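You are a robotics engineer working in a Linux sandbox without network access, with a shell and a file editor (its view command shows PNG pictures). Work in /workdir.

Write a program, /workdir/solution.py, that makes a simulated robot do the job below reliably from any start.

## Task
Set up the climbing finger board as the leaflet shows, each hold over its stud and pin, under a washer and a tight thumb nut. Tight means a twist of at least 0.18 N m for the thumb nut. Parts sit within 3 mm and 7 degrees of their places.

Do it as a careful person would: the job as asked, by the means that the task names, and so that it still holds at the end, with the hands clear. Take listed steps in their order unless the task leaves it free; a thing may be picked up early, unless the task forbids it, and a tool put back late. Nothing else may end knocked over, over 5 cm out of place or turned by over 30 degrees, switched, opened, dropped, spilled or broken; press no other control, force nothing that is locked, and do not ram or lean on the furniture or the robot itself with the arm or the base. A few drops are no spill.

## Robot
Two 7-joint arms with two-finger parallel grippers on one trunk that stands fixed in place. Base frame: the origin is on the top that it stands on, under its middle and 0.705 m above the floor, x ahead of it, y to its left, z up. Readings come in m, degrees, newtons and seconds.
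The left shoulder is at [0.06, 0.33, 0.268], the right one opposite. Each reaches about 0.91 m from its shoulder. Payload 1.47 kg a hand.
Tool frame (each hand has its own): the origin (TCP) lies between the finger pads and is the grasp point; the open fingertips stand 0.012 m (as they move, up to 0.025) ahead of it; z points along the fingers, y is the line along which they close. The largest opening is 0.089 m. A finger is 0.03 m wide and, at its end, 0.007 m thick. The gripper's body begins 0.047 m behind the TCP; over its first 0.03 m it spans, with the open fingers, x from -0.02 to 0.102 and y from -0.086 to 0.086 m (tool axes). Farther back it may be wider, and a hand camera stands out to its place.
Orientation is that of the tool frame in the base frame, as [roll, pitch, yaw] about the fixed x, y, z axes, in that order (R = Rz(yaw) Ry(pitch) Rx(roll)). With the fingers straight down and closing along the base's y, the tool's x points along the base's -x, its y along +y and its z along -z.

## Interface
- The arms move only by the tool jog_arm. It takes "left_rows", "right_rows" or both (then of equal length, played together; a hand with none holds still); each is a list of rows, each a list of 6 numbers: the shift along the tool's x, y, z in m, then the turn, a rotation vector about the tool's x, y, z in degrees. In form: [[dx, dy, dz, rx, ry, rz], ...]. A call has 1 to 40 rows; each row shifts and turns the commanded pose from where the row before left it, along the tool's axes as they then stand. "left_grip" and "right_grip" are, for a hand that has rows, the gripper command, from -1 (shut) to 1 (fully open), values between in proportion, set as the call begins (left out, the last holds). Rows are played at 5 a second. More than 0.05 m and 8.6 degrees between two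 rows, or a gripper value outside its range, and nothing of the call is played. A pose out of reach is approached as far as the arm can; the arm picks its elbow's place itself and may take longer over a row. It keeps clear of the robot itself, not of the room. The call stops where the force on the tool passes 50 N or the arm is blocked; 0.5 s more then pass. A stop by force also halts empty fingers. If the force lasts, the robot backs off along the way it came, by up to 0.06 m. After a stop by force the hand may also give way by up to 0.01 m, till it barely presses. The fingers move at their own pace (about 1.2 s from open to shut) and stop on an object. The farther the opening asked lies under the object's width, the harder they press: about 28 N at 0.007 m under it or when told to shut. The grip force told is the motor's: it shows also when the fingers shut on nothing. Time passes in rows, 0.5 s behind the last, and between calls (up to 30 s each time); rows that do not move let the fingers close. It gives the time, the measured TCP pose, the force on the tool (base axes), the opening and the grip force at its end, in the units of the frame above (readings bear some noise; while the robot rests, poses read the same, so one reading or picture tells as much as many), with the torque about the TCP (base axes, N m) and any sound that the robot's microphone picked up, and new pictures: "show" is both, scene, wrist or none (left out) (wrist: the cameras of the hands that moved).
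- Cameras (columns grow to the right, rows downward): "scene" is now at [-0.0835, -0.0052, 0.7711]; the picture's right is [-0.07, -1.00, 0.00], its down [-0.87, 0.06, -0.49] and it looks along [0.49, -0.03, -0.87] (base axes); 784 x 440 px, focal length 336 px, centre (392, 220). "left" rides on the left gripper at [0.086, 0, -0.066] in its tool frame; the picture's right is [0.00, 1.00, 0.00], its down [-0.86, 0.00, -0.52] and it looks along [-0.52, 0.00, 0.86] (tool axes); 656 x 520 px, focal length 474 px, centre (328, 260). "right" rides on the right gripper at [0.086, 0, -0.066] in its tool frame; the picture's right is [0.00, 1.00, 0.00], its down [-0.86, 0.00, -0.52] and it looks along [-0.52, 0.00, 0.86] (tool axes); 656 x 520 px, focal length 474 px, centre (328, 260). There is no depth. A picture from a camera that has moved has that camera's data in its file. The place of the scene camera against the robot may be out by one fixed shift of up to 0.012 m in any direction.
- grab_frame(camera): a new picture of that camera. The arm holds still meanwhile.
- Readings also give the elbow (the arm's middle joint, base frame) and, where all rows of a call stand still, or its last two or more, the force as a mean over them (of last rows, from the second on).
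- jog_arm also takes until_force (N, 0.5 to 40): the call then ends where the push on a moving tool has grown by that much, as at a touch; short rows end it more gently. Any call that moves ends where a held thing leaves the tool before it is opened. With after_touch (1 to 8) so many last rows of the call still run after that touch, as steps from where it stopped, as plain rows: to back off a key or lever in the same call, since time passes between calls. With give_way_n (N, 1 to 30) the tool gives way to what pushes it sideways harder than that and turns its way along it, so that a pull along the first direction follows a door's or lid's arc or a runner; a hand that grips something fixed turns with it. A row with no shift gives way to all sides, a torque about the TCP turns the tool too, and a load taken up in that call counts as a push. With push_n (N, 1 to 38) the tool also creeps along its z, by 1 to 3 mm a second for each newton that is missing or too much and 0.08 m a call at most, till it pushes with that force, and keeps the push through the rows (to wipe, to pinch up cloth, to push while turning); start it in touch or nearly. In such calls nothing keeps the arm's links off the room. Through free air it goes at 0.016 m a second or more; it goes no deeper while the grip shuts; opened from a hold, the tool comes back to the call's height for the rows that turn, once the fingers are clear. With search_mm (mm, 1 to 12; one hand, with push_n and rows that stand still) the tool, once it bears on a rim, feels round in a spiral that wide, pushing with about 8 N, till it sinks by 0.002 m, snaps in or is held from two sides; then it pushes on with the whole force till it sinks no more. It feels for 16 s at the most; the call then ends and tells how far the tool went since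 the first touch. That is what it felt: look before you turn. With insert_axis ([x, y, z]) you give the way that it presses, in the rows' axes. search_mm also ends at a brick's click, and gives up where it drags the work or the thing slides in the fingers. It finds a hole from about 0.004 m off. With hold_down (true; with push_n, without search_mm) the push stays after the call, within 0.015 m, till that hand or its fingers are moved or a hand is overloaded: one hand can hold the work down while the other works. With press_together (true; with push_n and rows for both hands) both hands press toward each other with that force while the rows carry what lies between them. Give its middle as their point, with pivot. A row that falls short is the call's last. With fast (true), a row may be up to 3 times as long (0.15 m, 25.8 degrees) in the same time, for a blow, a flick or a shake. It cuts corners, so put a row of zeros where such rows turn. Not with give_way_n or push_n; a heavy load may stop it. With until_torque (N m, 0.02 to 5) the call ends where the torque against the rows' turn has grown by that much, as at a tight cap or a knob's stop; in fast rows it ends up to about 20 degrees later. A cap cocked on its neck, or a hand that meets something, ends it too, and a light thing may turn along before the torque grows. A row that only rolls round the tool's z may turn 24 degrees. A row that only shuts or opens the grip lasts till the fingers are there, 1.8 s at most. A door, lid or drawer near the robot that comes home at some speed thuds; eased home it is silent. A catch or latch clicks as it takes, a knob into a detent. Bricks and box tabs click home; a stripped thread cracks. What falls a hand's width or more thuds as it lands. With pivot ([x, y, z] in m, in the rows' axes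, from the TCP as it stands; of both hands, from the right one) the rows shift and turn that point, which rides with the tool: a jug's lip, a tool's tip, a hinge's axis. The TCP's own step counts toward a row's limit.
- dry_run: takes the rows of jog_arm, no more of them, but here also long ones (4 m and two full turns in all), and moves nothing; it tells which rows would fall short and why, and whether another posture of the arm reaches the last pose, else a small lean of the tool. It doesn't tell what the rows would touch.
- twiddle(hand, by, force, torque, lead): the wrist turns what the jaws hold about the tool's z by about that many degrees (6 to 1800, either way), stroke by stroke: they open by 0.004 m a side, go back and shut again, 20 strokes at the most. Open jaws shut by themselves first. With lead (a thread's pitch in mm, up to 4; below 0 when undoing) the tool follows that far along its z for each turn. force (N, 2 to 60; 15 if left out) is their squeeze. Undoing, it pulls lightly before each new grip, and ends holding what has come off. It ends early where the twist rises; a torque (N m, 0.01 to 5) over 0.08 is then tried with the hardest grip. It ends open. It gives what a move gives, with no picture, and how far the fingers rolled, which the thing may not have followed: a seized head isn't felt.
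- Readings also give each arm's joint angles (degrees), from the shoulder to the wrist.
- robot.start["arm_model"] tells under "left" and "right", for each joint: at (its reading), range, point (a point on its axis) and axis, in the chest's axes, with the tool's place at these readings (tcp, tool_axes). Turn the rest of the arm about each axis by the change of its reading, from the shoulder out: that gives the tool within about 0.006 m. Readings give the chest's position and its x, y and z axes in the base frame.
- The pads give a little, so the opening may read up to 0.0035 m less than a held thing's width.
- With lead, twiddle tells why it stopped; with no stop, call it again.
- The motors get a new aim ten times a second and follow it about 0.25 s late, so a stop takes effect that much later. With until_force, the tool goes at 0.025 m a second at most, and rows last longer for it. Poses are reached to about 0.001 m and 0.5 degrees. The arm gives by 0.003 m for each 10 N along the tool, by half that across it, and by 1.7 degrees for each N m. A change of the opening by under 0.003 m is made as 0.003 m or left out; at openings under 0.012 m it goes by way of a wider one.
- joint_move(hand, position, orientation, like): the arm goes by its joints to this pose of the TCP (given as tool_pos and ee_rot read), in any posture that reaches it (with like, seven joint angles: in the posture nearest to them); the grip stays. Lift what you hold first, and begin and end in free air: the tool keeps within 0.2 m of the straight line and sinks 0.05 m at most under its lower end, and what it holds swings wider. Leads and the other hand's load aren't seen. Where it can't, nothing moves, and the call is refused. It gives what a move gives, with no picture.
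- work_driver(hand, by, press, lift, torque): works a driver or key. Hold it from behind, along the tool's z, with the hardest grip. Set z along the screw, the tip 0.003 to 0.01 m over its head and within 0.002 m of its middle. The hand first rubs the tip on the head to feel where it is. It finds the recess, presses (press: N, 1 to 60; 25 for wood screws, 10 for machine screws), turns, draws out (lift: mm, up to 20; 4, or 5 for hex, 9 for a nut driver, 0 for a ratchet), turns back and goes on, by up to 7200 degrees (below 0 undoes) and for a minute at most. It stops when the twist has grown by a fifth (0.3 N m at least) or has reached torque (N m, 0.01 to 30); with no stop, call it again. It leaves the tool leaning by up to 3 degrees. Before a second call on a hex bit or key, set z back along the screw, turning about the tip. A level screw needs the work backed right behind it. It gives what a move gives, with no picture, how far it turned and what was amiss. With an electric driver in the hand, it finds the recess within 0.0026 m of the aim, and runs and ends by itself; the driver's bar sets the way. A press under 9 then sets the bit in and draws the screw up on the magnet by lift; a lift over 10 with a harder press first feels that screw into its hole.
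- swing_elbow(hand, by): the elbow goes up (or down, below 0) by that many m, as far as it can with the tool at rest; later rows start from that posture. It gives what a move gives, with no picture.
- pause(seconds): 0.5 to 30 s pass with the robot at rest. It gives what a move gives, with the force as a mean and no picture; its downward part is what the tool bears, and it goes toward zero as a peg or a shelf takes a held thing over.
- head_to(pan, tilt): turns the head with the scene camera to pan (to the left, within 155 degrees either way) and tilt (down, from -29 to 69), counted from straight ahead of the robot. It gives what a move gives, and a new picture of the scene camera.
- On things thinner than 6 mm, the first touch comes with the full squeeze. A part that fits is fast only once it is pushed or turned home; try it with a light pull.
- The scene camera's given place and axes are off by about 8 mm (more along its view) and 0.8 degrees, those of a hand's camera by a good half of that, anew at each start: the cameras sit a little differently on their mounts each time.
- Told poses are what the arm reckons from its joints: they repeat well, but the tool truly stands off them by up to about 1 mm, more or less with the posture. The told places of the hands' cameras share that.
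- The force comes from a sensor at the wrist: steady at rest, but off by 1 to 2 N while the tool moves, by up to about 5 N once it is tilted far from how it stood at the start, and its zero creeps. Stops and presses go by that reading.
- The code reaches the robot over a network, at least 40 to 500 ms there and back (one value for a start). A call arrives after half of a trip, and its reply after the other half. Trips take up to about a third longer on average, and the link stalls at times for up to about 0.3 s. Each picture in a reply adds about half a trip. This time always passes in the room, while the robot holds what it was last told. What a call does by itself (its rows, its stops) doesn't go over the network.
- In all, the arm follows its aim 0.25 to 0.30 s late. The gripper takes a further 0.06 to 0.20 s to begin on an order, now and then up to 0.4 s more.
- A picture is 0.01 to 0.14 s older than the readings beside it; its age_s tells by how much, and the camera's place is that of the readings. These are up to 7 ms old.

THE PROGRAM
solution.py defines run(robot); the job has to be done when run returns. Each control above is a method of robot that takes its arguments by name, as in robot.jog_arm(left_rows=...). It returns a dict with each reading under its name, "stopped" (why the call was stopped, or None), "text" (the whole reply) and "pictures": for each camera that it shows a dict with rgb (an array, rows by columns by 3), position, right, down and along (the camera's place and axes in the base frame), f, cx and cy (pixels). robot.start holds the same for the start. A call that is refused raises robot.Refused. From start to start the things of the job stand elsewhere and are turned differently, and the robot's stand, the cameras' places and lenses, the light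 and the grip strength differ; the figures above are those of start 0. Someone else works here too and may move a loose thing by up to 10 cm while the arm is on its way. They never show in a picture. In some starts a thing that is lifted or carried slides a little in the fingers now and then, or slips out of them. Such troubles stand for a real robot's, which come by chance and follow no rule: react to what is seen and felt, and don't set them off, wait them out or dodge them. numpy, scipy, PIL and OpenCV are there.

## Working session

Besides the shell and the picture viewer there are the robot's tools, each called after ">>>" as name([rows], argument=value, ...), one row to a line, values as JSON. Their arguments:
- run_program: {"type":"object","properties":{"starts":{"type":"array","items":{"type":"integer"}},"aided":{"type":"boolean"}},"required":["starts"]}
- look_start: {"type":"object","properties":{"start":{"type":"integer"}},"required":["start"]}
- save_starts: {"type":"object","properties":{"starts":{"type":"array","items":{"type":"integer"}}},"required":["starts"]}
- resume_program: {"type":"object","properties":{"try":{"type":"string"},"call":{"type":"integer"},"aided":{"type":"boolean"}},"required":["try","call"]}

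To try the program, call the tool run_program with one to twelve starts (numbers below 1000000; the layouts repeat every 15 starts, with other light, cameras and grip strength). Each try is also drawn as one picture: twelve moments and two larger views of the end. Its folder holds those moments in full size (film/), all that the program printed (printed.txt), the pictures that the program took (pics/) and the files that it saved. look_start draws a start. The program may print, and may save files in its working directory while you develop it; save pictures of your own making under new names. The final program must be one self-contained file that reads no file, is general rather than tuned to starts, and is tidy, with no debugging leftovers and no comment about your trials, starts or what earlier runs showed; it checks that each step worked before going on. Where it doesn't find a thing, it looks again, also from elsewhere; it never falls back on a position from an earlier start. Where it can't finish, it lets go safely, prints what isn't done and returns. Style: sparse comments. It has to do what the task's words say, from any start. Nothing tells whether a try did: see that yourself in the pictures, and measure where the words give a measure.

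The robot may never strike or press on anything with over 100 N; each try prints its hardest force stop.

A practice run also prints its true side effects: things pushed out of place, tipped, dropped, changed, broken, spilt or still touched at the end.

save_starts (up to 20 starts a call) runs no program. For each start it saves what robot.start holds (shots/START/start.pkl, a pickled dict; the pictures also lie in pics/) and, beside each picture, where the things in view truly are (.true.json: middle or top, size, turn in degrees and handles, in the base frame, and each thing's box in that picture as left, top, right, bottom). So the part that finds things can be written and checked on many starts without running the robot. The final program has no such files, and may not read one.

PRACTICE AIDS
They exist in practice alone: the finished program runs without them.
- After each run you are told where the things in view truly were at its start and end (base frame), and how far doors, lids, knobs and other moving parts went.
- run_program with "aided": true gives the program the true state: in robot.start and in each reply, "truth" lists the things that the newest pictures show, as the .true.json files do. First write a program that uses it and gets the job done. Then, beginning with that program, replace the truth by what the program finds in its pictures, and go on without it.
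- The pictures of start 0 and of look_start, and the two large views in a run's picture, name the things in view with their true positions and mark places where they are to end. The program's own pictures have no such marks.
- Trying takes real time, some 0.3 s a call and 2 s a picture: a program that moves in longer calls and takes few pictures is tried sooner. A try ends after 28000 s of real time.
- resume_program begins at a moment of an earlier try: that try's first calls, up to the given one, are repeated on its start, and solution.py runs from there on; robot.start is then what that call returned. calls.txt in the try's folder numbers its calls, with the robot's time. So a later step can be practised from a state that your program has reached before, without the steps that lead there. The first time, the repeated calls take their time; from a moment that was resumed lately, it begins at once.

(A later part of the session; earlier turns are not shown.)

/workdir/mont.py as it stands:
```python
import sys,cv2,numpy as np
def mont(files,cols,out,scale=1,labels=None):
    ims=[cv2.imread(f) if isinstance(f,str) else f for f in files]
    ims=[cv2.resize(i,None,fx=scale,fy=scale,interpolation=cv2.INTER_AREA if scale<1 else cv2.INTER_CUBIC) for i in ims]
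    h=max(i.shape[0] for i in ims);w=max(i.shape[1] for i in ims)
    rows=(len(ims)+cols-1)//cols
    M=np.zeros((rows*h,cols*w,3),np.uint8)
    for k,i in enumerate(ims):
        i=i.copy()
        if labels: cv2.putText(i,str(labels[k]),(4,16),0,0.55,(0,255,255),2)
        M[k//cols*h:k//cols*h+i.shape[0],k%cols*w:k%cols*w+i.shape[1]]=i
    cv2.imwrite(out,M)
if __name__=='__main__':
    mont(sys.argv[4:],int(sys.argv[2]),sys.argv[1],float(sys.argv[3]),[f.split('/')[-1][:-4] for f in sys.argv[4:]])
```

View /workdir/v/s0.png

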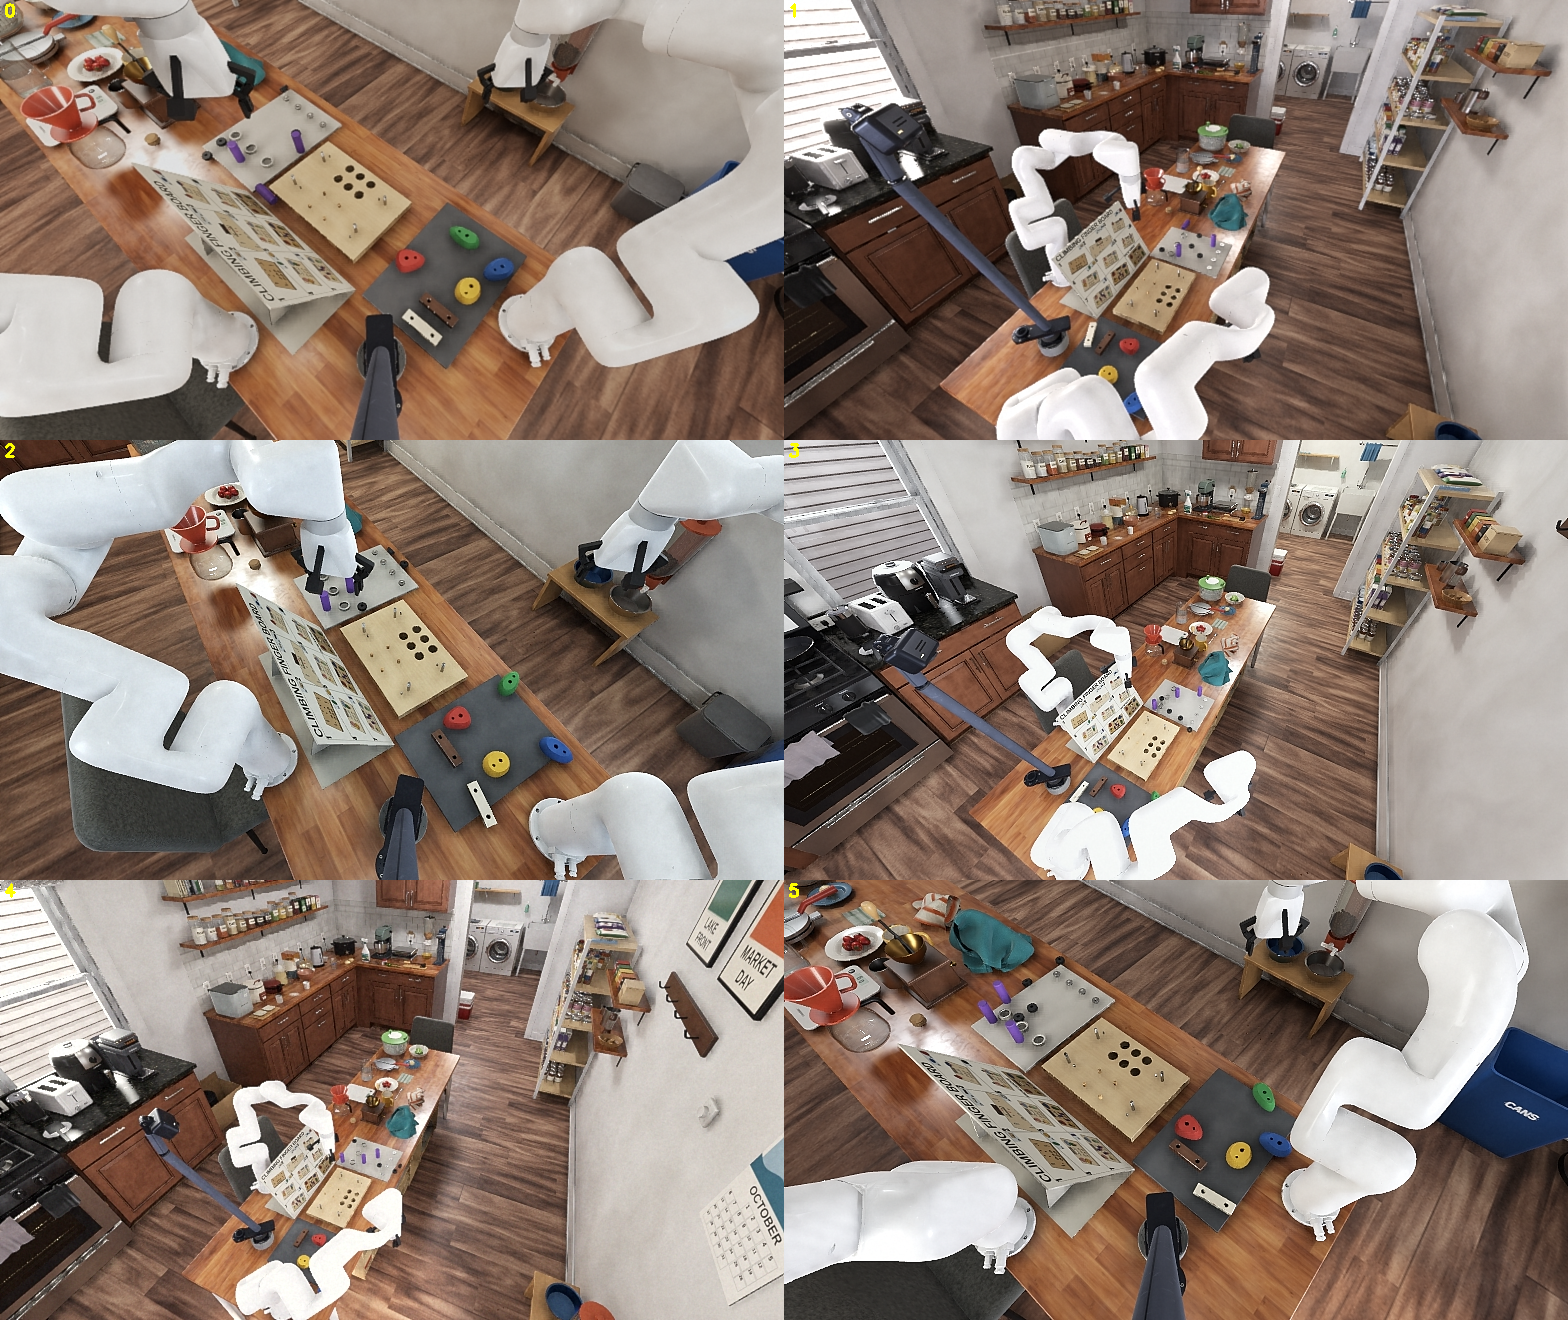

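View /workdir/v/s1.png

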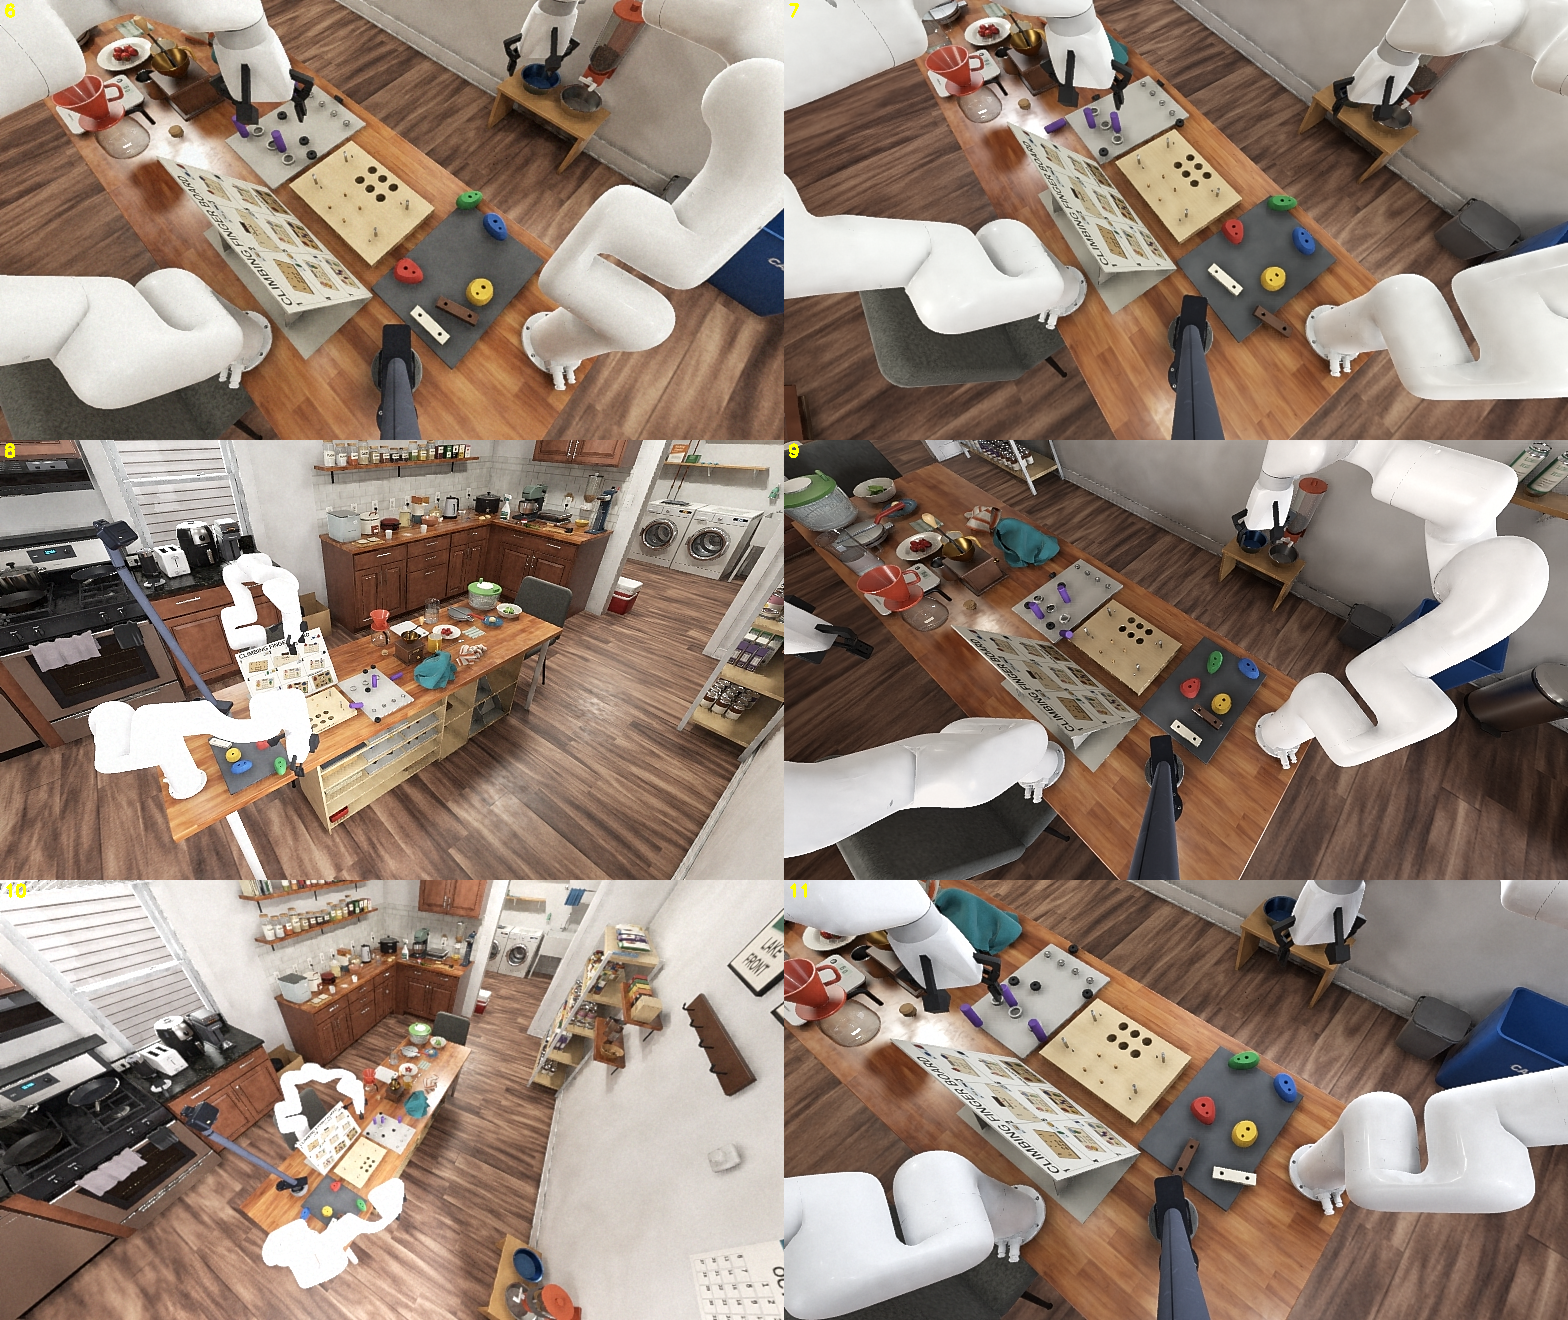

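View /workdir/v/s2.png

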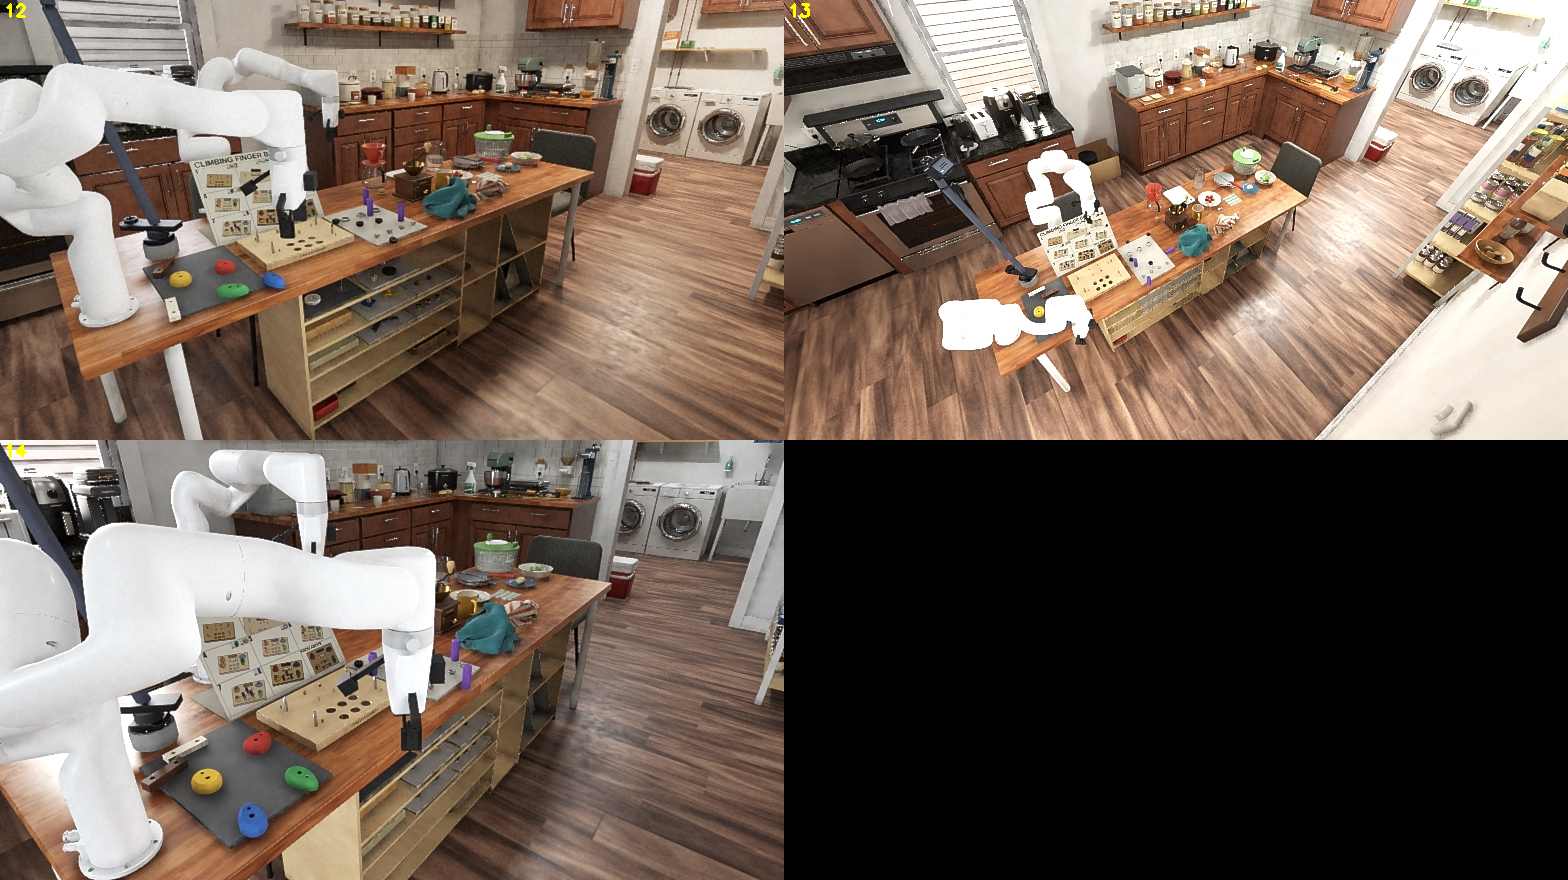

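```bash
cd /workdir; python3 -c "
import json
for i in range(15):
    T={}
    keys=set()
    for c in ['scene','left','right']:
        d=json.load(open(f'shots/{i}/pics/000_{c}.true.json'))
        keys|=set(d.keys())
        for t in d['things']:
            T[(t['name'],tuple(t['centre']))]=t
    print('---',i,keys)
    for k in sorted(T):
        t=T[k]
        if 'washer' in t['name'] and i>1: 
            print(t['centre'],end=' ');continue
        print('  ',t['name'],t['centre'],t['size'] if i==0 else '',t['yaw'],t['tilt'],{a:b for a,b in t.items() if a not in ('name','centre','size','yaw','tilt','foot_top_z','box')} or '')
from mont import mont
for a in range(2):
    r=range(a*8,min(15,a*8+8))
    mont([f'shots/{i}/pics/000_left.png' for i in r],3,f'v/s{a}.png',0.9,list(r))
"

```

```text
--- 0 {'time_s', 'things'}
   blue climbing hold [0.184, -0.289, 0.02] [0.048, 0.078, 0.022] 22.0 0 
   climbing peg [0.438, 0.293, 0.013] [0.025, 0.025, 0.07] -47.0 90 
   climbing peg [0.562, 0.38, 0.044] [0.025, 0.025, 0.07] -5.0 0 
   climbing peg [0.588, 0.21, 0.044] [0.025, 0.025, 0.07] 156.0 0 
   dark finger rung [0.096, -0.132, 0.019] [0.092, 0.024, 0.02] 45.0 0 
   green climbing hold [0.275, -0.221, 0.02] [0.044, 0.082, 0.022] -40.0 0 
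   pale finger rung [0.062, -0.091, 0.016] [0.092, 0.024, 0.014] 46.0 0 
   red climbing hold [0.221, -0.08, 0.02] [0.057, 0.07, 0.022] 178.0 0 
   thick washer [0.683, 0.148, 0.018] [0.022, 0.022, 0.004] 45.0 0 
   thick washer [0.724, 0.19, 0.018] [0.022, 0.022, 0.004] 45.0 0 
   thick washer [0.765, 0.231, 0.018] [0.022, 0.022, 0.004] 45.0 0 
   thick washer [0.806, 0.272, 0.018] [0.022, 0.022, 0.004] 45.0 0 
   thumb nut [0.581, 0.479, 0.01] [0.029, 0.029, 0.016] -57.0 13 
   thumb nut [0.626, 0.443, 0.017] [0.029, 0.029, 0.016] -30.0 0 
   thumb nut [0.859, 0.284, 0.011] [0.029, 0.029, 0.016] -118.0 36 
   yellow climbing hold [0.138, -0.207, 0.02] [0.055, 0.064, 0.022] 46.0 0 
--- 1 {'time_s', 'things'}
   blue climbing hold [0.226, -0.298, 0.02]  107.0 0 
   climbing peg [0.58, 0.279, 0.044]  -154.0 0 
   climbing peg [0.696, 0.491, 0.012]  -44.0 90 
   climbing peg [0.764, 0.288, 0.044]  -80.0 0 
   dark finger rung [0.175, -0.069, 0.019]  45.0 0 
   pale finger rung [0.129, -0.015, 0.016]  70.0 0 
   red climbing hold [0.253, -0.106, 0.02]  53.0 0 
   thick washer [0.683, 0.148, 0.018]  45.0 0 
   thick washer [0.724, 0.19, 0.018]  45.0 0 
   thick washer [0.765, 0.231, 0.018]  45.0 0 
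   thick washer [0.806, 0.272, 0.018]  45.0 0 
   thumb nut [0.513, 0.337, 0.017]  165.0 0 
   thumb nut [0.659, 0.313, 0.017]  -41.0 0 
   thumb nut [0.672, 0.236, 0.017]  160.0 0 
   thumb nut [0.726, 0.374, 0.017]  -4.0 0 
   yellow climbing hold [0.166, -0.187, 0.02]  45.0 0 
--- 2 {'time_s', 'things'}
   blue climbing hold [0.232, -0.325, 0.02]  156.0 0 
   climbing peg [0.527, 0.351, 0.044]  106.0 0 
   climbing peg [0.617, 0.303, 0.044]  -17.0 0 
   climbing peg [0.703, 0.383, 0.044]  -1.0 0 
   dark finger rung [0.175, -0.069, 0.019]  45.0 0 
   green climbing hold [0.389, -0.209, 0.02]  -116.0 0 
   pale finger rung [0.072, -0.16, 0.016]  34.0 0 
   red climbing hold [0.255, -0.083, 0.02]  33.0 0 
[0.683, 0.148, 0.018] [0.724, 0.19, 0.018] [0.765, 0.231, 0.018] [0.806, 0.272, 0.018]    thumb nut [0.552, 0.245, 0.017]  -142.0 0 
   thumb nut [0.777, 0.161, 0.01]  95.0 11 
   thumb nut [0.829, 0.221, 0.013]  -112.0 51 
   yellow climbing hold [0.166, -0.187, 0.02]  45.0 0 
--- 3 {'time_s', 'things'}
   blue climbing hold [0.278, -0.263, 0.02]  132.0 0 
   climbing peg [0.509, 0.297, 0.044]  129.0 0 
   climbing peg [0.657, 0.346, 0.044]  -132.0 0 
   climbing peg [0.786, 0.321, 0.044]  144.0 0 
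   dark finger rung [0.175, -0.069, 0.019]  45.0 0 
   green climbing hold [0.413, -0.196, 0.019]  8.0 13 
   pale finger rung [0.092, -0.071, 0.016]  45.0 0 
   red climbing hold [0.253, -0.106, 0.02]  53.0 0 
[0.683, 0.148, 0.018] [0.724, 0.19, 0.018] [0.765, 0.231, 0.018] [0.806, 0.272, 0.018]    thumb nut [0.583, 0.247, 0.017]  169.0 0 
   thumb nut [0.63, 0.187, 0.017]  108.0 0 
   thumb nut [0.658, 0.108, 0.01]  -78.0 13 
   yellow climbing hold [0.166, -0.187, 0.02]  45.0 0 
--- 4 {'time_s', 'things'}
   climbing peg [0.493, 0.33, 0.044]  44.0 0 
   climbing peg [0.61, 0.274, 0.044]  11.0 0 
   climbing peg [0.701, 0.284, 0.044]  174.0 0 
   dark finger rung [0.175, -0.069, 0.019]  45.0 0 
   finger board [0.416, 0.093, 0.033]  45.0 0 
   finger board leaflet [0.239, 0.27, 0.133]  45.0 0 
   red climbing hold [0.253, -0.106, 0.02]  53.0 0 
[0.683, 0.148, 0.018] [0.724, 0.19, 0.018] [0.765, 0.231, 0.018] [0.806, 0.272, 0.018]    thumb nut [0.605, 0.457, 0.017]  140.0 0 
   thumb nut [0.686, 0.214, 0.017]  -48.0 0 
   thumb nut [0.756, 0.143, 0.01]  69.0 13 
   thumb nut [0.798, 0.168, 0.014]  -137.0 90 
   yellow climbing hold [0.166, -0.187, 0.02]  45.0 0 
--- 5 {'time_s', 'things'}
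   blue climbing hold [0.185, -0.277, 0.02]  -38.0 0 
   climbing peg [0.556, 0.357, 0.044]  27.0 0 
   climbing peg [0.635, 0.441, 0.044]  4.0 0 
   climbing peg [0.71, 0.413, 0.044]  -41.0 0 
   dark finger rung [0.175, -0.069, 0.019]  45.0 0 
   green climbing hold [0.313, -0.28, 0.02]  105.0 0 
   pale finger rung [0.072, -0.116, 0.016]  -126.0 0 
   red climbing hold [0.243, -0.082, 0.02]  136.0 0 
[0.683, 0.148, 0.018] [0.724, 0.19, 0.018] [0.765, 0.231, 0.018]    thumb nut [0.632, 0.365, 0.017]  39.0 0 
   thumb nut [0.666, 0.331, 0.017]  -85.0 0 
   thumb nut [0.782, 0.361, 0.01]  -132.0 13 
   thumb nut [0.878, 0.268, 0.008]  -150.0 0 
   yellow climbing hold [0.166, -0.187, 0.02]  45.0 0 
--- 6 {'time_s', 'things'}
   blue climbing hold [0.333, -0.246, 0.02]  114.0 0 
   climbing peg [0.585, 0.327, 0.044]  -147.0 0 
   climbing peg [0.641, 0.446, 0.044]  75.0 0 
   climbing peg [0.783, 0.308, 0.044]  168.0 0 
   dark finger rung [0.122, -0.132, 0.019]  62.0 0 
   green climbing hold [0.413, -0.191, 0.019]  -149.0 12 
   pale finger rung [0.092, -0.071, 0.016]  45.0 0 
   red climbing hold [0.212, -0.029, 0.02]  150.0 0 
[0.683, 0.148, 0.018] [0.724, 0.19, 0.018] [0.765, 0.231, 0.018] [0.806, 0.272, 0.018]    thumb nut [0.559, 0.238, 0.017]  -33.0 0 
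   thumb nut [0.611, 0.266, 0.017]  11.0 0 
   thumb nut [0.791, 0.183, 0.013]  -125.0 49 
   yellow climbing hold [0.166, -0.187, 0.02]  45.0 0 
--- 7 {'time_s', 'things'}
   blue climbing hold [0.281, -0.265, 0.02]  -63.0 0 
   climbing peg [0.574, 0.518, 0.012]  47.0 90 
   climbing peg [0.589, 0.313, 0.044]  112.0 0 
   climbing peg [0.593, 0.398, 0.044]  30.0 0 
   dark finger rung [0.062, -0.186, 0.017]  66.0 9 
   green climbing hold [0.389, -0.211, 0.02]  -170.0 0 
   pale finger rung [0.145, -0.069, 0.016]  -125.0 0 
   red climbing hold [0.279, -0.082, 0.02]  113.0 0 
[0.683, 0.148, 0.018] [0.724, 0.19, 0.018] [0.765, 0.231, 0.018] [0.806, 0.272, 0.018]    thumb nut [0.488, 0.331, 0.017]  17.0 0 
   thumb nut [0.719, 0.419, 0.013]  62.0 49 
   thumb nut [0.822, 0.214, 0.013]  68.0 50 
   yellow climbing hold [0.166, -0.187, 0.02]  45.0 0 
--- 8 {'time_s', 'things'}
   blue climbing hold [0.228, -0.236, 0.02]  -56.0 0 
   climbing peg [0.599, 0.155, 0.034]  -60.0 66 
   climbing peg [0.652, 0.335, 0.044]  17.0 0 
   climbing peg [0.753, 0.432, 0.012]  -44.0 90 
   green climbing hold [0.377, -0.212, 0.02]  -150.0 0 
   pale finger rung [0.081, -0.136, 0.016]  171.0 0 
   red climbing hold [0.253, -0.106, 0.02]  53.0 0 
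[0.683, 0.148, 0.018] [0.724, 0.19, 0.018] [0.765, 0.231, 0.018] [0.806, 0.272, 0.018]    thumb nut [0.581, 0.444, 0.017]  7.0 0 
   thumb nut [0.615, 0.492, 0.017]  -116.0 0 
   thumb nut [0.625, 0.291, 0.017]  -75.0 0 
   thumb nut [0.71, 0.097, 0.01]  -33.0 13 
   yellow climbing hold [0.166, -0.187, 0.02]  45.0 0 
--- 9 {'time_s', 'things'}
   blue climbing hold [0.272, -0.298, 0.02]  118.0 0 
   climbing peg [0.463, 0.284, 0.035]  0.0 53 
   climbing peg [0.568, 0.388, 0.044]  -76.0 0 
   climbing peg [0.632, 0.3, 0.044]  -107.0 0 
   coffee carafe [0.618, 0.764, 0.058]  -55.0 0 {'handles': [[0.658, 0.707, 0.065]]}
   coffee dripper [0.616, 0.767, 0.159]  -55.0 0 {'handles': [[0.652, 0.715, 0.166]]}
   dark finger rung [0.131, -0.136, 0.019]  -136.0 0 
   finger board leaflet [0.239, 0.27, 0.133]  45.0 0 
   green climbing hold [0.307, -0.194, 0.02]  62.0 0 
   pale finger rung [0.092, -0.071, 0.016]  45.0 0 
   red climbing hold [0.231, -0.107, 0.02]  -141.0 0 
   thumb nut [0.516, 0.346, 0.017]  166.0 0 
   thumb nut [0.619, 0.436, 0.017]  57.0 0 
   thumb nut [0.704, 0.325, 0.017]  104.0 0 
   thumb nut [0.771, 0.367, 0.013]  119.0 49 
   yellow climbing hold [0.166, -0.187, 0.02]  45.0 0 
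--- 10 {'time_s', 'things'}
   blue climbing hold [0.035, -0.171, 0.017]  149.0 10 
   climbing peg [0.573, 0.389, 0.044]  41.0 0 
   climbing peg [0.634, 0.387, 0.044]  -85.0 0 
   climbing peg [0.766, 0.355, 0.044]  144.0 0 
   green climbing hold [0.373, -0.2, 0.02]  -152.0 0 
   pale finger rung [0.182, -0.278, 0.016]  -128.0 0 
   red climbing hold [0.231, -0.04, 0.02]  -55.0 0 
[0.694, 0.14, 0.018] [0.735, 0.182, 0.018] [0.776, 0.223, 0.018] [0.817, 0.264, 0.018]    thumb nut [0.502, 0.304, 0.017]  69.0 0 
   thumb nut [0.612, 0.257, 0.017]  153.0 0 
   thumb nut [0.637, 0.471, 0.017]  25.0 0 
   thumb nut [0.701, 0.287, 0.017]  12.0 0 
   yellow climbing hold [0.166, -0.187, 0.02]  45.0 0 
--- 11 {'time_s', 'things'}
   blue climbing hold [0.268, -0.311, 0.02]  97.0 0 
   climbing peg [0.505, 0.281, 0.044]  4.0 0 
   climbing peg [0.578, 0.455, 0.044]  -28.0 0 
   climbing peg [0.632, 0.365, 0.044]  -104.0 0 
   dark finger rung [0.126, -0.045, 0.019]  146.0 0 
   green climbing hold [0.357, -0.228, 0.02]  5.0 0 
   pale finger rung [0.074, -0.143, 0.016]  -109.0 0 
   red climbing hold [0.235, -0.106, 0.02]  103.0 0 
[0.683, 0.148, 0.018] [0.724, 0.19, 0.018] [0.765, 0.231, 0.018] [0.806, 0.272, 0.018]    thumb nut [0.631, 0.156, 0.017]  128.0 0 
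   thumb nut [0.682, 0.302, 0.017]  93.0 0 
   thumb nut [0.711, 0.364, 0.017]  -18.0 0 
   yellow climbing hold [0.166, -0.187, 0.02]  45.0 0 
--- 12 {'time_s', 'things'}
   blue climbing hold [0.427, -0.171, 0.017]  -122.0 15 
   climbing peg [0.605, 0.483, 0.044]  -110.0 0 
   climbing peg [0.636, 0.358, 0.044]  -107.0 0 
   climbing peg [0.759, 0.308, 0.044]  -107.0 0 
   coffee carafe [0.618, 0.764, 0.058]  -55.0 0 {'handles': [[0.658, 0.707, 0.065]]}
   coffee dripper [0.616, 0.767, 0.159]  -55.0 0 {'handles': [[0.652, 0.715, 0.166]]}
   coffee pad [0.654, 0.654, 0.018]  135.0 0 
   dark finger rung [0.085, -0.13, 0.019]  98.0 0 
   green climbing hold [0.336, -0.237, 0.02]  -74.0 0 
   pale finger rung [0.223, -0.327, 0.016]  126.0 0 
   red climbing hold [0.253, -0.106, 0.02]  53.0 0 
   thumb nut [0.518, 0.267, 0.017]  42.0 0 
   thumb nut [0.61, 0.247, 0.017]  115.0 0 
   thumb nut [0.677, 0.284, 0.017]  -152.0 0 
   thumb nut [0.741, 0.128, 0.01]  -1.0 13 
   yellow climbing hold [0.166, -0.187, 0.02]  45.0 0 
--- 13 {'time_s', 'things'}
   climbing peg [0.615, 0.219, 0.044]  123.0 0 
   climbing peg [0.728, 0.11, 0.035]  -104.0 0 
   climbing peg [0.805, 0.38, 0.012]  -44.0 90 
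   dark finger rung [0.175, -0.069, 0.019]  45.0 0 
   finger board [0.416, 0.093, 0.033]  45.0 0 
   finger board leaflet [0.239, 0.27, 0.133]  45.0 0 
   pale finger rung [0.092, -0.071, 0.016]  45.0 0 
[0.683, 0.148, 0.018] [0.724, 0.19, 0.018] [0.765, 0.231, 0.018] [0.806, 0.272, 0.018]    thumb nut [0.505, 0.402, 0.01]  -80.0 13 
   thumb nut [0.573, 0.257, 0.017]  -89.0 0 
   thumb nut [0.631, 0.489, 0.017]  175.0 0 
   thumb nut [0.703, 0.253, 0.017]  130.0 0 
   yellow climbing hold [0.166, -0.187, 0.02]  45.0 0 
--- 14 {'time_s', 'things'}
   blue climbing hold [0.274, -0.301, 0.02]  24.0 0 
   climbing peg [0.532, 0.252, 0.044]  -47.0 0 
   climbing peg [0.79, 0.16, 0.035]  56.0 0 
   climbing peg [0.795, 0.322, 0.044]  114.0 0 
   dark finger rung [0.077, -0.156, 0.019]  -124.0 0 
   green climbing hold [0.356, -0.201, 0.02]  -131.0 0 
   pale finger rung [0.092, -0.071, 0.016]  45.0 0 
   red climbing hold [0.25, -0.065, 0.02]  -23.0 0 
[0.683, 0.148, 0.018] [0.724, 0.19, 0.018] [0.765, 0.231, 0.018] [0.806, 0.272, 0.018]    thumb nut [0.492, 0.314, 0.017]  -26.0 0 
   thumb nut [0.538, 0.344, 0.017]  59.0 0 
   thumb nut [0.728, 0.375, 0.017]  -148.0 0 
   yellow climbing hold [0.166, -0.187, 0.02]  45.0 0 
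```

View /workdir/v/s0.png

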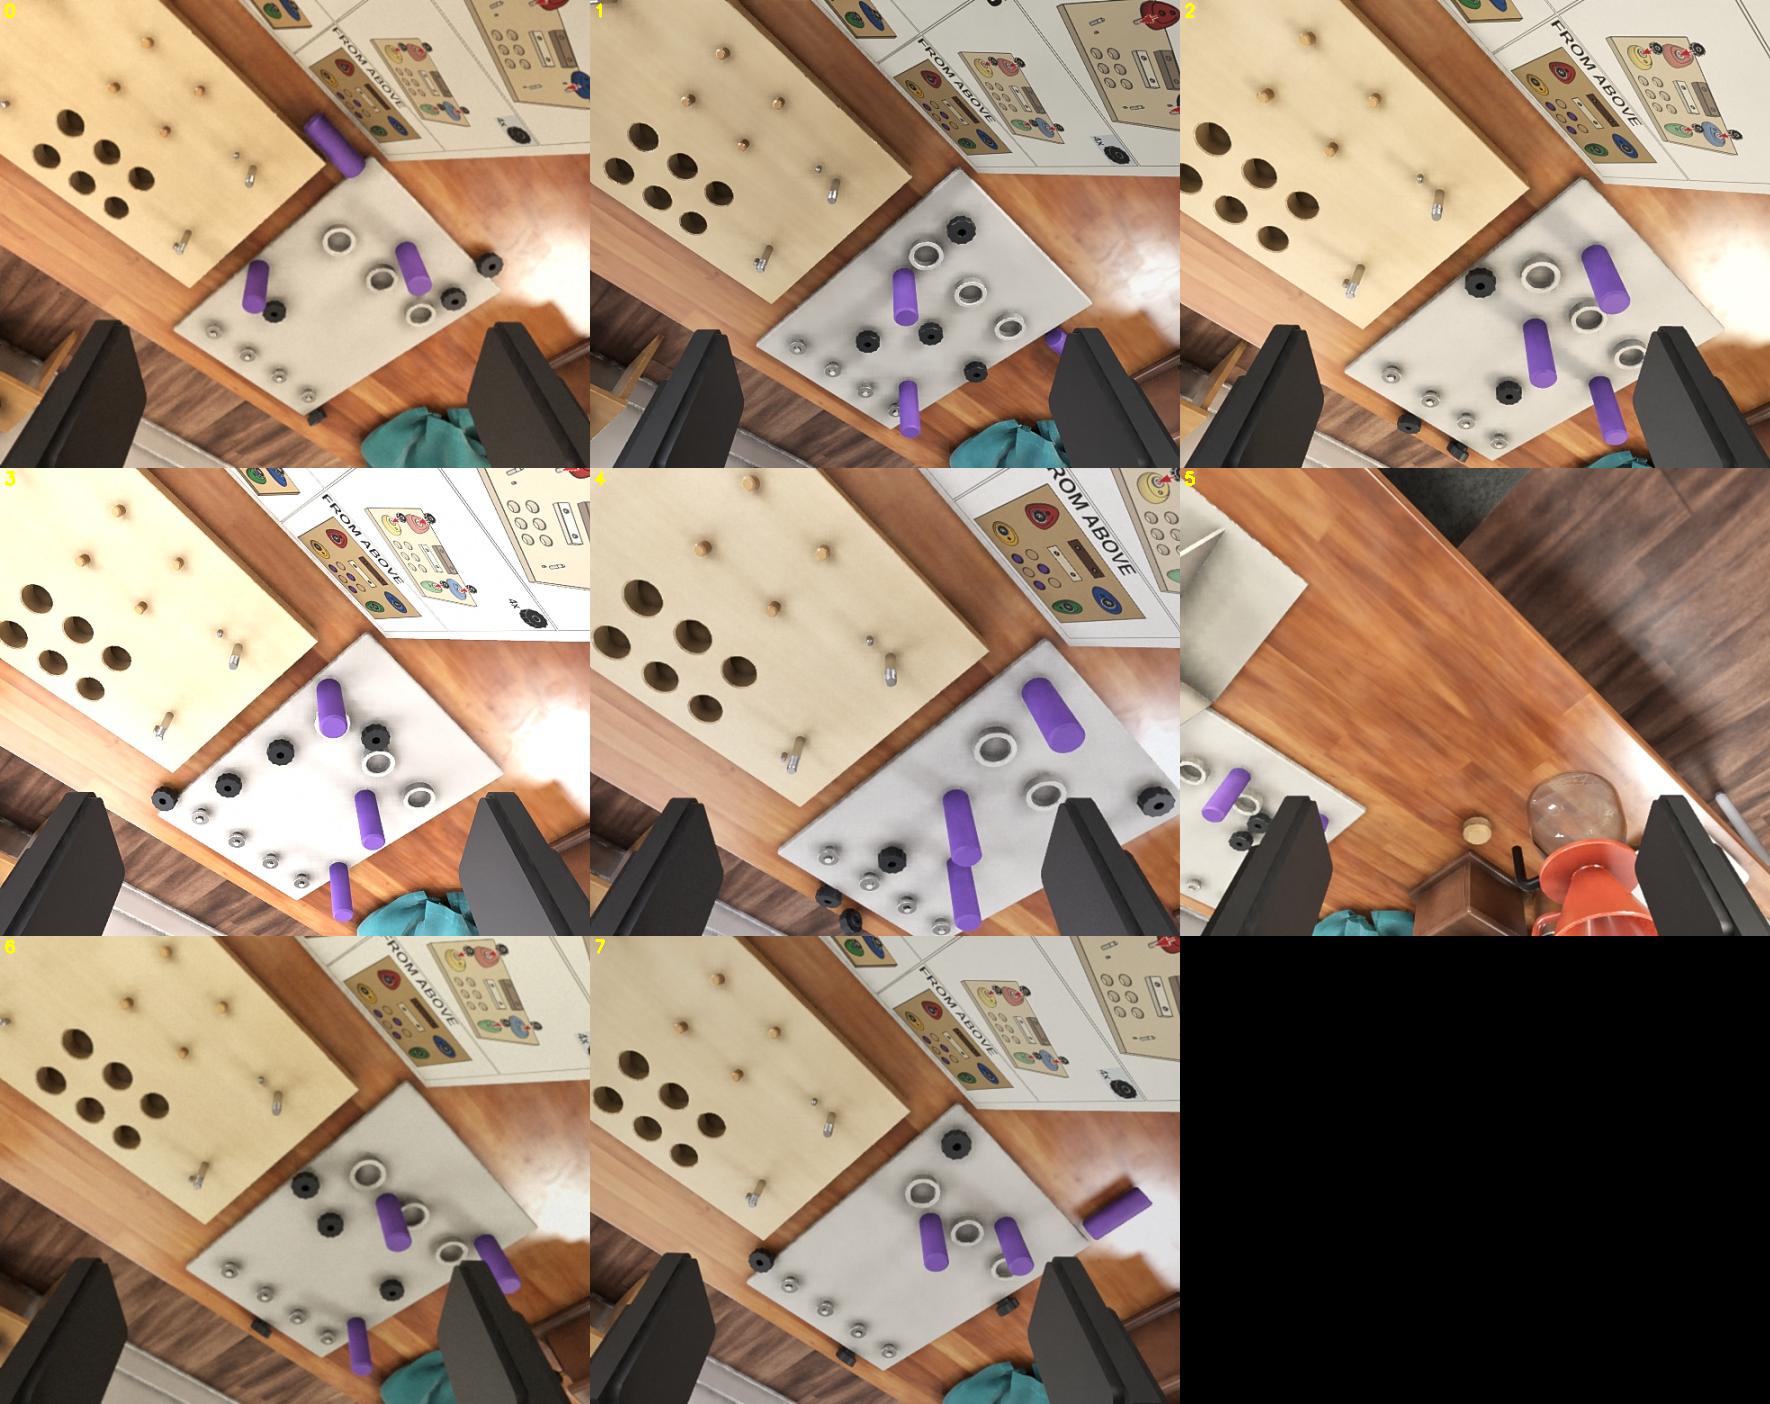

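```bash
cd /workdir; cat > lib0.py <<'E'
import numpy as np, cv2, pickle, os
from scipy.spatial.transform import Rotation as Rot
np.set_printoptions(precision=4,suppress=True,linewidth=160)
def down(yaw,tilt=0):
    # tool x heading yaw; tilt>0 swings fingers toward -x(tool)
    a=np.radians(yaw)
    x=np.array([np.cos(a),np.sin(a),0]);z=np.array([0,0,-1.]);y=np.cross(z,x)
    return np.c_[x,y,z]@Rot.from_euler('y',-tilt,degrees=True).as_matrix()
class Bot:
    def __init__(s,robot):
        s.r=robot;s.last=robot.start;s.n=0
    def pose(s,h):
        return np.array(s.last[h+'_tool_pos']),Rot.from_euler('xyz',s.last[h+'_ee_rot'],degrees=True).as_matrix()
    def rows(s,h,p,R,step=0.045,ang=8):
        p0,R0=s.pose(h)
        rv=Rot.from_matrix(R0.T@R).as_rotvec()
        n=int(max(1,np.ceil(np.linalg.norm(p-p0)/step),np.ceil(np.degrees(np.linalg.norm(rv))/ang)))
        out=[]
        for i in range(n):
            Ri=R0@Rot.from_rotvec(rv*i/n).as_matrix()
            out.append([float(v) for v in np.r_[Ri.T@(p-p0)/n,np.degrees(rv)/n]])
        return out
    def go(s,h,p,R=None,step=0.045,**k):
        if R is None:R=s.pose(h)[1]
        rows=s.rows(h,np.array(p,float),R,step)
        if 'grip' in k:k[h+'_grip']=k.pop('grip')
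        while rows:
            s.last=s.r.jog_arm(**{h+'_rows':rows[:40]},**k);rows=rows[40:]
            if s.last['stopped']:break
        q,Q=s.pose(h)
        print('go',h,np.array(p),'err',(q-p)*1000,np.degrees(Rot.from_matrix(R.T@Q).as_rotvec()),s.last['stopped'],s.last[h+'_joint angles'],s.last[h+'_elbow'],s.last['time_s'])
        return s.last
    def pic(s,h,name=None):
        r=s.r.grab_frame(camera=h)
        p=r['pictures'][h]
        p['tool']=s.pose(h) if h!='scene' else None
        p['truth']=r.get('truth')
        pickle.dump(p,open(f'p{s.n:02d}_{name or h}.pkl','wb'));s.n+=1
        return p
E
cat > solution.py <<'E'
import sys,os
sys.path.insert(0,'/workdir')
from lib0 import *
def run(robot):
    print(os.getcwd(),dir(robot))
    b=Bot(robot)
    b.go('left',[0.45,0.45,0.35])
    b.go('right',[0.5,-0.1,0.3],down(90))
    print(b.last['text'])
    b.go('right',[0.45,0.05,0.3],down(0))
    b.go('right',[0.40,0.11,0.22],down(-45,25))
    p=b.pic('right');print({k:v for k,v in p.items() if k!='rgb'})
    u=np.array([1,1,0])/2**.5
    for d in (-0.11,0,0.11):
        b.go('right',np.array([0.30,0.21,0.23])+d*u,down(-45,20));b.pic('right')
    for d in (0.11,0,-0.11):
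        b.go('right',np.array([0.345,0.165,0.14])+d*u,down(-45,15));b.pic('right')
    b.go('right',[0.416,0.093,0.25],down(-45,-31));b.pic('right')
    b.go('right',[0.416,0.093,0.12],down(-45,0));b.pic('right')
E
```

```text
(no output)
```

>>> run_program(starts=[0], aided=true)

```text
start 0: the program ran to its end; ended at 26 s after 21 calls; force stops 0; side effects: none; picture: runs/003_start0/film.png
truly, at the start (base frame, m): red climbing hold middle [0.221, -0.08, 0.02], turned 178.0 degrees; thick washer middle [0.683, 0.148, 0.018], turned 45.0 degrees; blue climbing hold middle [0.184, -0.289, 0.02], turned 22.0 degrees; thick washer middle [0.724, 0.19, 0.018], turned 45.0 degrees; yellow climbing hold middle [0.138, -0.207, 0.02], turned 46.0 degrees; thick washer middle [0.765, 0.231, 0.018], turned 45.0 degrees; green climbing hold middle [0.275, -0.221, 0.02], turned -40.0 degrees; thick washer middle [0.806, 0.272, 0.018], turned 45.0 degrees; dark finger rung middle [0.096, -0.132, 0.019], turned 45.0 degrees; pale finger rung middle [0.062, -0.091, 0.016], turned 46.0 degrees; climbing peg middle [0.562, 0.38, 0.044], turned -5.0 degrees; climbing peg middle [0.438, 0.293, 0.013], turned -47.0 degrees; climbing peg middle [0.588, 0.21, 0.044], turned 156.0 degrees; thumb nut middle [0.626, 0.443, 0.017], turned -30.0 degrees; thumb nut middle [0.581, 0.479, 0.01], turned -57.0 degrees; thumb nut middle [0.859, 0.284, 0.011], turned -118.0 degrees
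truly, at the end (base frame, m): red climbing hold middle [0.221, -0.08, 0.02], turned 178.0 degrees; thick washer middle [0.683, 0.148, 0.018], turned 45.0 degrees; thick washer middle [0.724, 0.19, 0.018], turned 45.0 degrees; yellow climbing hold middle [0.138, -0.207, 0.02], turned 46.0 degrees; thick washer middle [0.765, 0.231, 0.018], turned 45.0 degrees; thick washer middle [0.806, 0.272, 0.018], turned 45.0 degrees; dark finger rung middle [0.096, -0.132, 0.019], turned 45.0 degrees; pale finger rung middle [0.062, -0.091, 0.016], turned 46.0 degrees; climbing peg middle [0.562, 0.38, 0.044], turned -5.0 degrees; climbing peg middle [0.438, 0.293, 0.013], turned -47.0 degrees; climbing peg middle [0.588, 0.21, 0.044], turned 156.0 degrees; thumb nut middle [0.626, 0.443, 0.017], turned -30.0 degrees; thumb nut middle [0.581, 0.479, 0.01], turned -57.0 degrees; thumb nut middle [0.859, 0.284, 0.011], turned -118.0 degrees; thumb nut middle [0.647, 0.227, 0.017], turned -175.0 degrees; finger board middle [0.416, 0.093, 0.033], turned 45.0 degrees
 0.004], 'yaw': 45.0, 'tilt': 0, 'foot_top_z': [0.016, 0.02]}, {'name': 'dark finger rung', 'centre': [0.096, -0.132, 0.019], 'size': [0.092, 0.024, 0.02], 'yaw': 45.0, 'tilt': 0, 'foot_top_z': [0.009, 0.029]}, {'name': 'pale finger rung', 'centre': [0.062, -0.091, 0.016], 'size': [0.092, 0.024, 0.014], 'yaw': 46.0, 'tilt': 0, 'foot_top_z': [0.009, 0.023]}, {'name': 'climbing peg', 'centre': [0.562, 0.38, 0.044], 'size': [0.025, 0.025, 0.07], 'yaw': -5.0, 'tilt': 0, 'foot_top_z': [0.009, 0.079]}, {'name': 'climbing peg', 'centre': [0.438, 0.293, 0.013], 'size': [0.025, 0.025, 0.07], 'yaw': -47.0, 'tilt': 90, 'foot_top_z': [0.0, 0.025]}, {'name': 'climbing peg', 'centre': [0.588, 0.21, 0.044], 'size': [0.025, 0.025, 0.07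], 'yaw': 156.0, 'tilt': 0, 'foot_top_z': [0.009, 0.079]}, {'name': 'thumb nut', 'centre': [0.626, 0.443, 0.017], 'size': [0.029, 0.029, 0.016], 'yaw': -30.0, 'tilt': 0, 'foot_top_z': [0.009, 0.025]}, {'name': 'thumb nut', 'centre': [0.581, 0.479, 0.01], 'size': [0.029, 0.029, 0.016], 'yaw': -57.0, 'tilt': 13, 'foot_top_z': [-0.002, 0.021]}, {'name': 'thumb nut', 'centre': [0.859, 0.284, 0.011], 'size': [0.029, 0.029, 0.016], 'yaw': -118.0, 'tilt': 36, 'foot_top_z': [-0.005, 0.028]}]}
go right [0.2222 0.1322 0.23  ] err [-0.9183 -0.8183 -1.7   ] [ 0.2635  0.0987 -0.3763] None [150.9, -13.9, -83.3, 121.8, 5.7, 52.1, 108.3] [0.1421, -0.316, 0.5541] 12.2
go right [0.3  0.21 0.23] err [0.4 0.5 0.8] [-0.3964 -0.4012  0.2798] None [102.9, 30.8, -56.8, 91.6, 47.8, 75.0, 80.6] [0.064, -0.15, 0.5051] 14.5
go right [0.3778 0.2878 0.23  ] err [ 0.6183 -0.3817  1.    ] [ 0.3    -0.1     0.0003] None [76.3, 52.8, -45.9, 50.6, 55.1, 88.1, 86.8] [0.1571, -0.0912, 0.416] 16.5
go right [0.4228 0.2428 0.14  ] err [0.4183 0.0183 0.6   ] [-0.0519 -0.1    -0.1931] None [79.0, 55.3, -48.9, 64.0, 54.7, 79.5, 76.5] [0.148, -0.0819, 0.4061] 18.2
go right [0.345 0.165 0.14 ] err [-0.8  0.  -0.7] [ 0.0482 -0.0002 -0.1932] None [102.0, 36.7, -58.0, 100.9, 50.8, 66.6, 70.0] [0.062, -0.128, 0.486] 20.0
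go right [0.2672 0.0872 0.14  ] err [-0.7183 -0.2183 -0.3   ] [0.1774 0.1003 0.2898] None [132.0, 16.4, -76.6, 127.7, 39.9, 52.5, 75.6] [0.0351, -0.2259, 0.5459] 21.7
go right [0.416 0.093 0.25 ] err [0.5 2.  0.2] [-0.0484  0.1001 -0.0856] None [114.2, 46.4, -76.0, 89.1, 13.9, 76.7, 86.0] [0.0162, -0.1081, 0.461] 24.0
go right [0.416 0.093 0.12 ] err [-0.1 -0.6  0.4] [-0.2     0.2     0.0003] None [99.7, 38.4, -59.9, 103.7, 37.8, 61.0, 70.4] [0.0709, -0.1231, 0.4808] 25.9
```

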